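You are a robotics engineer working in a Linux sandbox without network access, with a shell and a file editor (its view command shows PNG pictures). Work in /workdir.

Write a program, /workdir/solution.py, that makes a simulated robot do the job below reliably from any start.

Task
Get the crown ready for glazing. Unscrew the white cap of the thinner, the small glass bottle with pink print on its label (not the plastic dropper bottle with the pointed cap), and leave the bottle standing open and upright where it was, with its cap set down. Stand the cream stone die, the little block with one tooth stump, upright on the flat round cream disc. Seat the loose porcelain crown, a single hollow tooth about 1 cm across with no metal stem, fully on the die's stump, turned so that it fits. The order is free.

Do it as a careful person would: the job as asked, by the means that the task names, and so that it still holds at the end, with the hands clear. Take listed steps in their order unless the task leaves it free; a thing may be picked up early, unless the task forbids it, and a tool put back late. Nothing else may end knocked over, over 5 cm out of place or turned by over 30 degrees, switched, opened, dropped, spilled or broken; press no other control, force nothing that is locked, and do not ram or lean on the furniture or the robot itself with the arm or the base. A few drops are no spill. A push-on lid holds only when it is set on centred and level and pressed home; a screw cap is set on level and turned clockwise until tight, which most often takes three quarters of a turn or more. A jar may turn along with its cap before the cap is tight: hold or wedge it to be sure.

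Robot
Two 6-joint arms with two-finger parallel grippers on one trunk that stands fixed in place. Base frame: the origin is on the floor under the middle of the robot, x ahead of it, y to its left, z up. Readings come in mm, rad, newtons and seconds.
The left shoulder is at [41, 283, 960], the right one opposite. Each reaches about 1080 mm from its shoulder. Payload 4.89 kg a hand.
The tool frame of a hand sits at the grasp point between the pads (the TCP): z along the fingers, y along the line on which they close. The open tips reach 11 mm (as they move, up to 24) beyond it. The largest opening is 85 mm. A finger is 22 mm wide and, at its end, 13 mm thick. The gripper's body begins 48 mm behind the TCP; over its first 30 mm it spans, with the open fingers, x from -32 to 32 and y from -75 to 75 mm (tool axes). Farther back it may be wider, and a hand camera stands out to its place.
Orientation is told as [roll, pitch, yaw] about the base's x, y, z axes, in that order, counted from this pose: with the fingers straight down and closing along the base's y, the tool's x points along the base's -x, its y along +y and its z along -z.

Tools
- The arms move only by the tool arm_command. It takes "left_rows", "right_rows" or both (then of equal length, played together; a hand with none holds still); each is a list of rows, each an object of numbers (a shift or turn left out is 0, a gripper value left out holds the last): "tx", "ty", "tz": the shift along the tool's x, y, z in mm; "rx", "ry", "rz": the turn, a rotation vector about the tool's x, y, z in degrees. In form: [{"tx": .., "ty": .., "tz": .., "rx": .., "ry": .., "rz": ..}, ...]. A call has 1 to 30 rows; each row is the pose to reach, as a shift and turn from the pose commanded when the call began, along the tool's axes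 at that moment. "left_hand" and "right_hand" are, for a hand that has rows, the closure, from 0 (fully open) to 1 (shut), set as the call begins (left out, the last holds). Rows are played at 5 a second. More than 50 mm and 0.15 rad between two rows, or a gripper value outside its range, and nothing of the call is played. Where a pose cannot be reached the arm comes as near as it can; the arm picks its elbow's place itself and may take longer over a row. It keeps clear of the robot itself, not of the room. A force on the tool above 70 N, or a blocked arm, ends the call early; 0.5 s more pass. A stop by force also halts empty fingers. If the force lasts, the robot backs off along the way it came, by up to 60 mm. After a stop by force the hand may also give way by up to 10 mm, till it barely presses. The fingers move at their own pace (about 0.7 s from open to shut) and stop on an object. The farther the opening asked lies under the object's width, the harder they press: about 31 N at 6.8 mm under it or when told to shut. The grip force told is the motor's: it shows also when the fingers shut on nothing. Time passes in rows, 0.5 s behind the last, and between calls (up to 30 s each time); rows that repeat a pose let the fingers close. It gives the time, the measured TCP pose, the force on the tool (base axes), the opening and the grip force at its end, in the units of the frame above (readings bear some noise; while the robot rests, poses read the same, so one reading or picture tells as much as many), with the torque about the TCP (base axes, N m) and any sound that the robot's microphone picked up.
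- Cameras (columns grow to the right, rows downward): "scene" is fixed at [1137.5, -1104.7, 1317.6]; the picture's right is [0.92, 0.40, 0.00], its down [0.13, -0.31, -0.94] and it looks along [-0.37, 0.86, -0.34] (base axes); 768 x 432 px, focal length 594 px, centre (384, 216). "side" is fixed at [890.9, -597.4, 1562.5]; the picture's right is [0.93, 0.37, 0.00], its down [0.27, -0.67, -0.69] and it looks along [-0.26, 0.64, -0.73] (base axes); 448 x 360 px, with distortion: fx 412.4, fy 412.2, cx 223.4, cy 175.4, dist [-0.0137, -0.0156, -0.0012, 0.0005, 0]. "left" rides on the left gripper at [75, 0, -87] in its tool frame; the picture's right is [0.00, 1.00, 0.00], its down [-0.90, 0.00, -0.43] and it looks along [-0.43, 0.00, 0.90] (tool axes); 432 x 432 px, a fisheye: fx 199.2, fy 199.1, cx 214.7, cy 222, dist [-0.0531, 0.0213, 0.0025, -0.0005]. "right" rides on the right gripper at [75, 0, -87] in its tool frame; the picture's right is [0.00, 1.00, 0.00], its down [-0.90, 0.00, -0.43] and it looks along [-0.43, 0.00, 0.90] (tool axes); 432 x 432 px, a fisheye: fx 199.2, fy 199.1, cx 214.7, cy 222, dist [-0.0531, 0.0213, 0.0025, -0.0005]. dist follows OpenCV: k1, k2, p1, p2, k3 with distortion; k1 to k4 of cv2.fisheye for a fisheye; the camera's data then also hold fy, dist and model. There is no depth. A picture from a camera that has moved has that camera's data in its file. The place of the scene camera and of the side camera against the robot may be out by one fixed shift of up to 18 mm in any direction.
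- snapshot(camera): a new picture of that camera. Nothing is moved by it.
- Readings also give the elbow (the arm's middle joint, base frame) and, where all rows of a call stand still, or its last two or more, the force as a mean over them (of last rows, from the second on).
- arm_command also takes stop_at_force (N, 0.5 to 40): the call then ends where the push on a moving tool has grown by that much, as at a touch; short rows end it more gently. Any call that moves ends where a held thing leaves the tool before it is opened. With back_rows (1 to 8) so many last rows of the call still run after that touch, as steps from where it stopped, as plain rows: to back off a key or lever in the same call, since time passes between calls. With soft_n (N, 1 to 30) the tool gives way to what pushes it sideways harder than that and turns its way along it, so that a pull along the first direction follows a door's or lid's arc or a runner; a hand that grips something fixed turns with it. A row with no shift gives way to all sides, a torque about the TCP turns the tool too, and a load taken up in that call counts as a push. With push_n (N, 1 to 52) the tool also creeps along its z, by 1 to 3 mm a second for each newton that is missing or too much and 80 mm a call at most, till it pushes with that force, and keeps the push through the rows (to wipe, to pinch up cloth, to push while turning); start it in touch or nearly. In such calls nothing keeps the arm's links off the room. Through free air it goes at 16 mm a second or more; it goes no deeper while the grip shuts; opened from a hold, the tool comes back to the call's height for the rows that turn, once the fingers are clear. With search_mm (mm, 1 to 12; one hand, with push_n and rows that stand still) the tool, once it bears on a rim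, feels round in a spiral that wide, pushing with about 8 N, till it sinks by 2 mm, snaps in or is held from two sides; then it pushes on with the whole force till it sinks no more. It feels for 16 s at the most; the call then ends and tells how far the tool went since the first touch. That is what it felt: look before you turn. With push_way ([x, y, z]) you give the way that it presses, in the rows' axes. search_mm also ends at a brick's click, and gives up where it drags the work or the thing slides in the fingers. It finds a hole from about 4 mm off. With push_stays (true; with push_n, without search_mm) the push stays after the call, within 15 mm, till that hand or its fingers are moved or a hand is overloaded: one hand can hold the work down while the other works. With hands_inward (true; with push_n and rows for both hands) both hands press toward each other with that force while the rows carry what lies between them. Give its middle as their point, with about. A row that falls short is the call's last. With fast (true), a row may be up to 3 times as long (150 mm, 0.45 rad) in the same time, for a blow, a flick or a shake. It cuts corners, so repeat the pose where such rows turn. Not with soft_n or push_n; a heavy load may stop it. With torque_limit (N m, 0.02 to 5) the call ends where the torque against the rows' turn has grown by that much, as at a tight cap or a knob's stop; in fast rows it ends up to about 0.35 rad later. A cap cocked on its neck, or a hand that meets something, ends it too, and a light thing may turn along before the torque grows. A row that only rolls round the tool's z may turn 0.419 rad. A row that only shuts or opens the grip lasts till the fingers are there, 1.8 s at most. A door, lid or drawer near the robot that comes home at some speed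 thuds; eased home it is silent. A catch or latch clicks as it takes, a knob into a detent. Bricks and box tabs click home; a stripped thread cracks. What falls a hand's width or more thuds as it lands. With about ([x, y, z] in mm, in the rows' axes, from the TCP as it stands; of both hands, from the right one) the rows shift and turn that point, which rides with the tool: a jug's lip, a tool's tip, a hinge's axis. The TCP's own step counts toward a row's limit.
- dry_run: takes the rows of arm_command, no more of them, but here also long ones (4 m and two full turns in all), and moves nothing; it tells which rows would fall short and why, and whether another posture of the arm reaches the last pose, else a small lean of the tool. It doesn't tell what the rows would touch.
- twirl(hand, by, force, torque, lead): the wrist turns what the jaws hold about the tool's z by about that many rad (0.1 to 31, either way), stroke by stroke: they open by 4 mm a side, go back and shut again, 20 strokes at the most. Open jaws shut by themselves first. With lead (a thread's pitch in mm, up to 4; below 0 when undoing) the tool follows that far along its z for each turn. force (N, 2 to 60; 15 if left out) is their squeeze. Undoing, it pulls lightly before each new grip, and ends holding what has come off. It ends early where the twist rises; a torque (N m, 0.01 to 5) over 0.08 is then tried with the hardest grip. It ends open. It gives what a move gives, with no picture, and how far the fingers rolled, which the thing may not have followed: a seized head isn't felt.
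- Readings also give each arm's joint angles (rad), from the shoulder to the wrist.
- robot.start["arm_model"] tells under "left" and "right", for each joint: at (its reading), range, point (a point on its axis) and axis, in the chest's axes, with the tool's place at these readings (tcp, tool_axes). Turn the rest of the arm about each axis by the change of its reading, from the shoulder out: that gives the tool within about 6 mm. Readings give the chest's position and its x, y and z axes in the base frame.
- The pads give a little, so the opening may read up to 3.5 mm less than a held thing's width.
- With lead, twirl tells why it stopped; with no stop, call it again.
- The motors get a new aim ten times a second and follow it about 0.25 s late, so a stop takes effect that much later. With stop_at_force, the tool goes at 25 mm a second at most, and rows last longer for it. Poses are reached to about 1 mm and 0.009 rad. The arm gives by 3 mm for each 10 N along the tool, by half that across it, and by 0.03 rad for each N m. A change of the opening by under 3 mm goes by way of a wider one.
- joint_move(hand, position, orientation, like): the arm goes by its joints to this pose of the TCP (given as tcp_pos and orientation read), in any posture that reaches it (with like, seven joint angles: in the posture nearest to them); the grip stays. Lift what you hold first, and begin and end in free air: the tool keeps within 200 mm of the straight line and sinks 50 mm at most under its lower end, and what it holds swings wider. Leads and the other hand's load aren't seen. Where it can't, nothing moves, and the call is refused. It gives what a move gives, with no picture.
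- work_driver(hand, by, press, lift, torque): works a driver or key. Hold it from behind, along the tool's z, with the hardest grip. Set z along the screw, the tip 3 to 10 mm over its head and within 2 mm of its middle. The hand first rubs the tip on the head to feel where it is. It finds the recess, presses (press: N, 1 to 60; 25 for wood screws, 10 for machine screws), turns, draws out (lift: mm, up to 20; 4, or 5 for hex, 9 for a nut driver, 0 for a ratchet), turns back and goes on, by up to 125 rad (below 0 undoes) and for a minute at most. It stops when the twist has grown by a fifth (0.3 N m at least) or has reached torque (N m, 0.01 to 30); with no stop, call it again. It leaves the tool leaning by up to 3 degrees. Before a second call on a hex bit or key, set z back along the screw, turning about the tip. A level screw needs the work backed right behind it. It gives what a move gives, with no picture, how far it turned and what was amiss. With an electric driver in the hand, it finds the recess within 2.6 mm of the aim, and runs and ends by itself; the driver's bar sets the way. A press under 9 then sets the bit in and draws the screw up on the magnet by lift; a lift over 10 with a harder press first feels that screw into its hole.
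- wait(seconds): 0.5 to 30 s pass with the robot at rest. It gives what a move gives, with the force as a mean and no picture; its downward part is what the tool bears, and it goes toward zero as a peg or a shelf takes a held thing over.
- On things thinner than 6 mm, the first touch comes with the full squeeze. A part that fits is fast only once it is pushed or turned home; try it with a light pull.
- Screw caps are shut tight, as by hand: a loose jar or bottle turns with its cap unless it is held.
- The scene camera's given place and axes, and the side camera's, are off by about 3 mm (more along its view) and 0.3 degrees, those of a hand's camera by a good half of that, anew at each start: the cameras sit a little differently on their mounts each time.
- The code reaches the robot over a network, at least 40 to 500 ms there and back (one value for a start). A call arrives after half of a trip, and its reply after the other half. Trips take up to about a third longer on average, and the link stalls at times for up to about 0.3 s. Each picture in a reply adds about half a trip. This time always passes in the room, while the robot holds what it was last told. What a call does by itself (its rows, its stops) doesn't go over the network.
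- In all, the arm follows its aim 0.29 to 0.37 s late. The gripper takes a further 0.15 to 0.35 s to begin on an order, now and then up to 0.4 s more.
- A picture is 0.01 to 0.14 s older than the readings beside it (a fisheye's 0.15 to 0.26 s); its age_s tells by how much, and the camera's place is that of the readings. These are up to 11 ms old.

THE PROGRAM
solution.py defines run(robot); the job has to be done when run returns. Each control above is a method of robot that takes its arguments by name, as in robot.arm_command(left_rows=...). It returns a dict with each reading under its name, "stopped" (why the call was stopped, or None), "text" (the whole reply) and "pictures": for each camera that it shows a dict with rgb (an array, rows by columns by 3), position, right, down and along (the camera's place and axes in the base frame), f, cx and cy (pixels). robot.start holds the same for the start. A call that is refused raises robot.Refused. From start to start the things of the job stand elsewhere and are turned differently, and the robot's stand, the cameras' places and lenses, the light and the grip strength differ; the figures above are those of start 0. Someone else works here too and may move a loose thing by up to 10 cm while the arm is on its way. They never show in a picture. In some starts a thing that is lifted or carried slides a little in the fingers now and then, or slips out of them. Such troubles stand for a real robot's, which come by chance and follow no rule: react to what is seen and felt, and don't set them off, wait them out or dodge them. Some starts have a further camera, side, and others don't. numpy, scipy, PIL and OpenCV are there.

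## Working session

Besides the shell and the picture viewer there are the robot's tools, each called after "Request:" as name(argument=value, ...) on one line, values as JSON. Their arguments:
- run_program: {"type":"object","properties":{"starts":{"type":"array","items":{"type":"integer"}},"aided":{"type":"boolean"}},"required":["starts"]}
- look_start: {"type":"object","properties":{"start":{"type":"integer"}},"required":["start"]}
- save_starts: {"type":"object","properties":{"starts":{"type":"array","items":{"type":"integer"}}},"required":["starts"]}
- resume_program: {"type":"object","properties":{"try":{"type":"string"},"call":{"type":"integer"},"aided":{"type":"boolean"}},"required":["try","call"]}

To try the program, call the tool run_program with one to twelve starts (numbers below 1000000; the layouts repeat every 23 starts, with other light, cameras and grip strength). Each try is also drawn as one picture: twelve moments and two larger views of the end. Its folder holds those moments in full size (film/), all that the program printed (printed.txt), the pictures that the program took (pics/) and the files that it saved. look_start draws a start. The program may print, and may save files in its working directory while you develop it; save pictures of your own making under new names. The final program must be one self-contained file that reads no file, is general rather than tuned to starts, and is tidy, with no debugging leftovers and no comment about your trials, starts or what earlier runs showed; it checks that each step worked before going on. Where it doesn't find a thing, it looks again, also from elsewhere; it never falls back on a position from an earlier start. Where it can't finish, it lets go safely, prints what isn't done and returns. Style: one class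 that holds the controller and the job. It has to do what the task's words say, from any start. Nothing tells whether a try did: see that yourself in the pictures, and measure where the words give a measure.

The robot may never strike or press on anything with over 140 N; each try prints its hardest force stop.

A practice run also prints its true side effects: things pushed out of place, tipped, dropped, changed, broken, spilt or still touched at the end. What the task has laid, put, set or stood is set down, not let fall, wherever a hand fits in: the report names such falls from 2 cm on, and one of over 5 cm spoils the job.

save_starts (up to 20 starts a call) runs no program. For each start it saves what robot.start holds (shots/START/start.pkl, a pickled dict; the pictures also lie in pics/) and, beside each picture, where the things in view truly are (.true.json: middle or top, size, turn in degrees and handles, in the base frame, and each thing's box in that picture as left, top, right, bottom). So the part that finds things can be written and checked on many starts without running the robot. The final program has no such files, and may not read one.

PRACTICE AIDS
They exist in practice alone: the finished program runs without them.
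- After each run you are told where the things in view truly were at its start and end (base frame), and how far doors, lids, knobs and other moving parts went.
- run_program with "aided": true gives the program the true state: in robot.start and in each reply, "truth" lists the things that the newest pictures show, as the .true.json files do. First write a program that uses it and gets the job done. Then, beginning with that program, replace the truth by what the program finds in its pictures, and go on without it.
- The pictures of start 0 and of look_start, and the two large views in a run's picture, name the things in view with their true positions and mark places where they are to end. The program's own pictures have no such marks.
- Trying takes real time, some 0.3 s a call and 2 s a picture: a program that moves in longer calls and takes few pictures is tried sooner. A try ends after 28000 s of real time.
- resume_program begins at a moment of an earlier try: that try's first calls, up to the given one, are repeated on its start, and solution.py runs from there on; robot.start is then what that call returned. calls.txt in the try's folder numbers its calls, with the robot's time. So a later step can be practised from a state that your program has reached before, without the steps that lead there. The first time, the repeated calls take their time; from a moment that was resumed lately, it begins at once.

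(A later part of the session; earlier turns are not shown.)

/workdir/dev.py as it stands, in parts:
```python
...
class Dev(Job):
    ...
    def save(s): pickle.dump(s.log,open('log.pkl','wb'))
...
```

View /workdir/v/a.png

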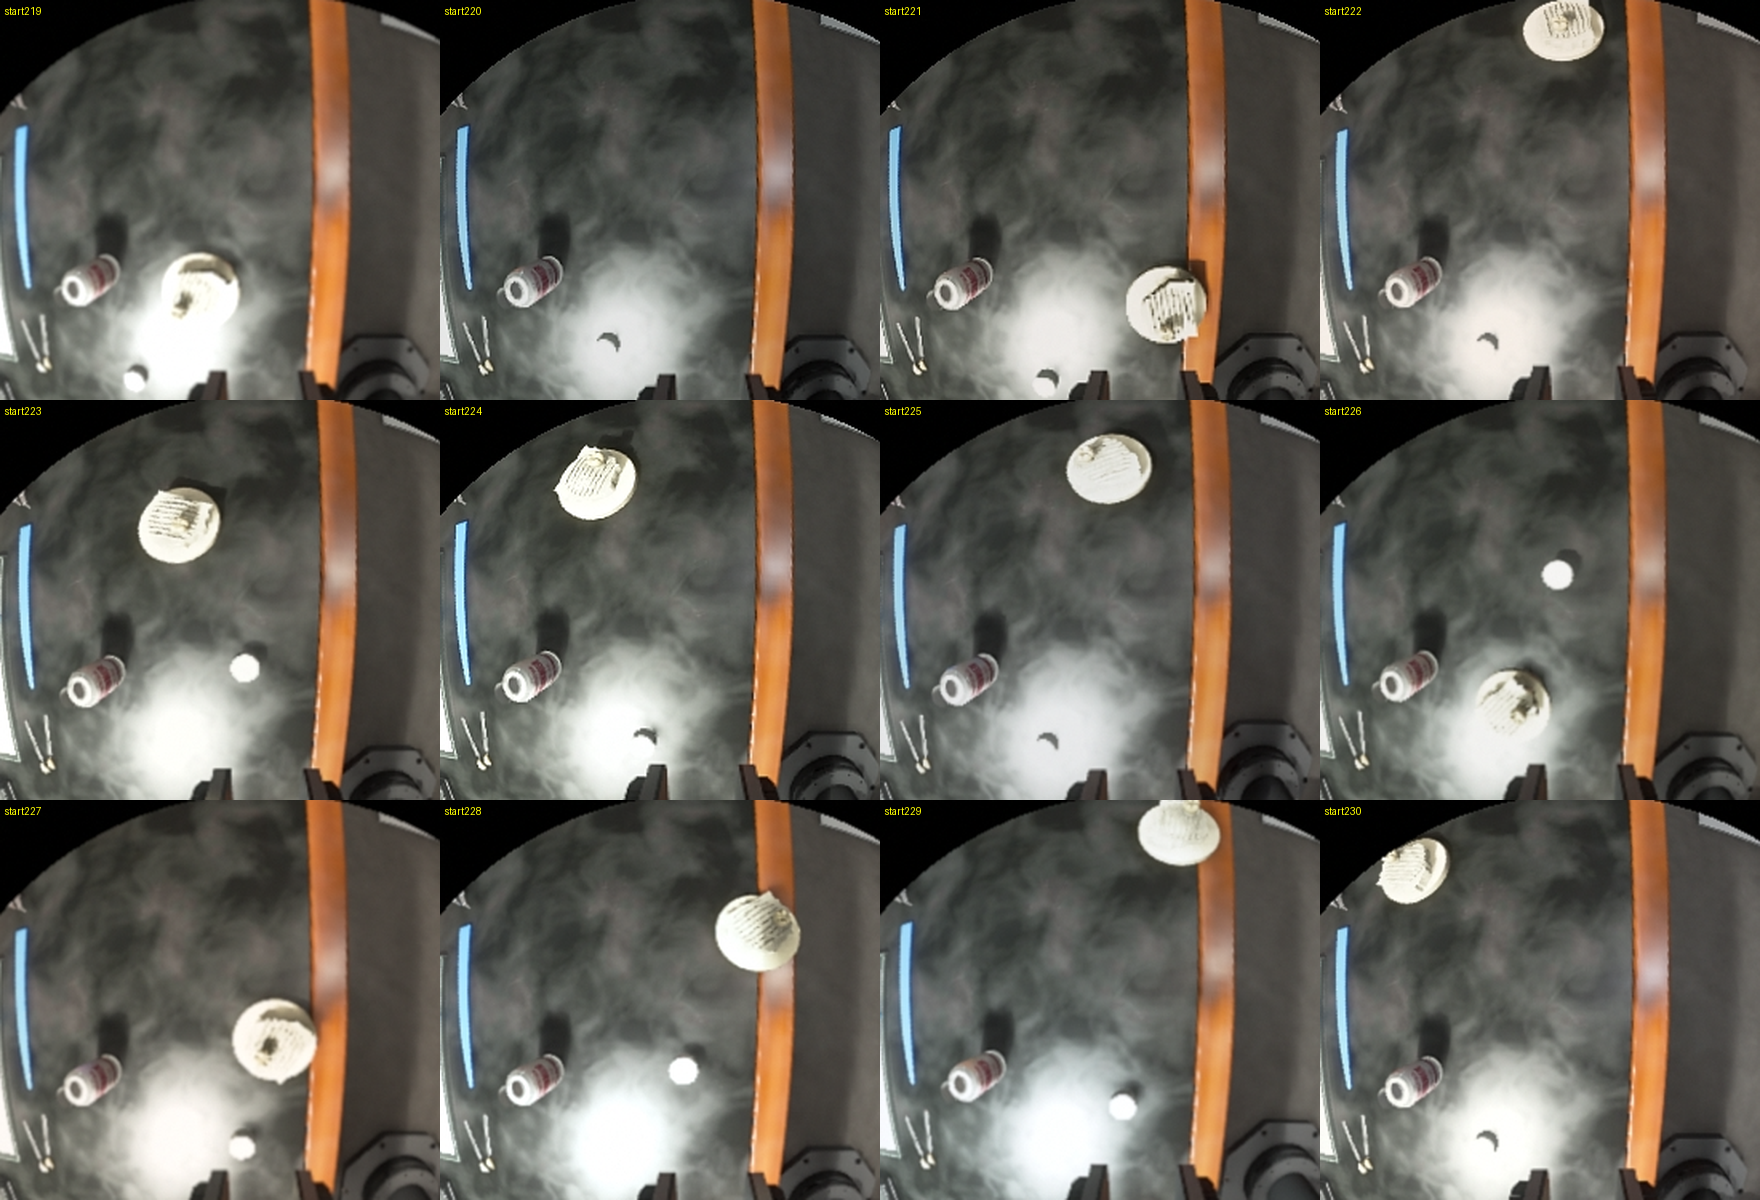

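```bash
cd /workdir && python - <<'E'
from PIL import Image, ImageDraw
import glob
fs=sorted(glob.glob('runs/030_start207/pics/*right.png'))
sel=fs[9:21]
W=Image.new('RGB',(324*4,324*3))
for i,f in enumerate(sel):
    im=Image.open(f).convert('RGB').resize((324,324)); ImageDraw.Draw(im).text((5,5),f.split('/')[-1],fill='yellow'); W.paste(im,(324*(i%4),324*(i//4)))
W.save('v/a.png')
E
grep -nE "open\(|pickle|truth|import |print\(" solution.py; grep -c "^class " solution.py
```

```text
9:import itertools
11:import cv2
12:import numpy as np
13:from scipy.spatial.transform import Rotation
1063:                print(f"{action.__name__}: {trouble}")
1079:                print("Not done:", lack)
1
```

View /workdir/v/a.png

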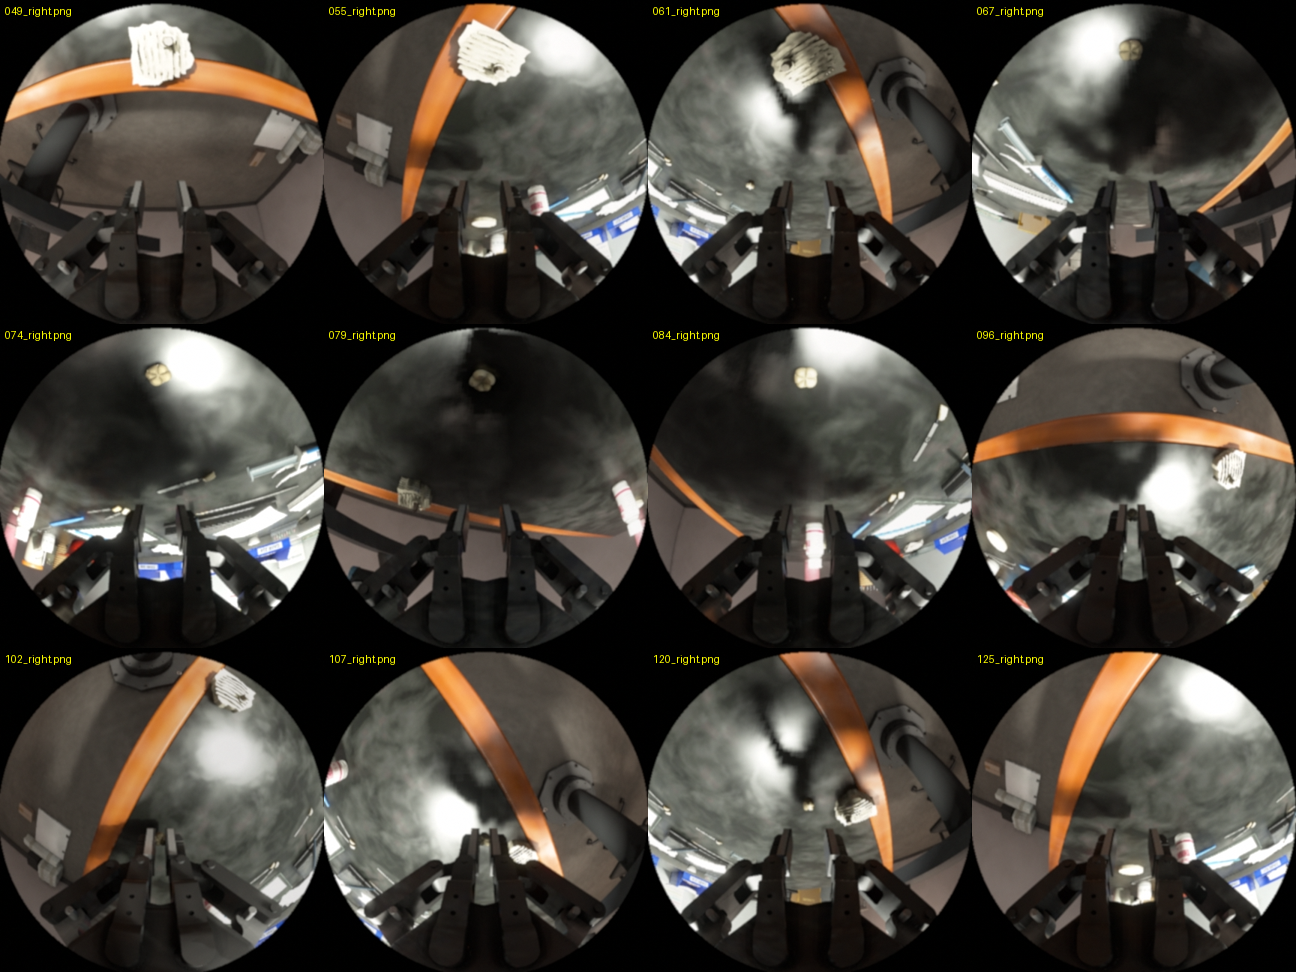

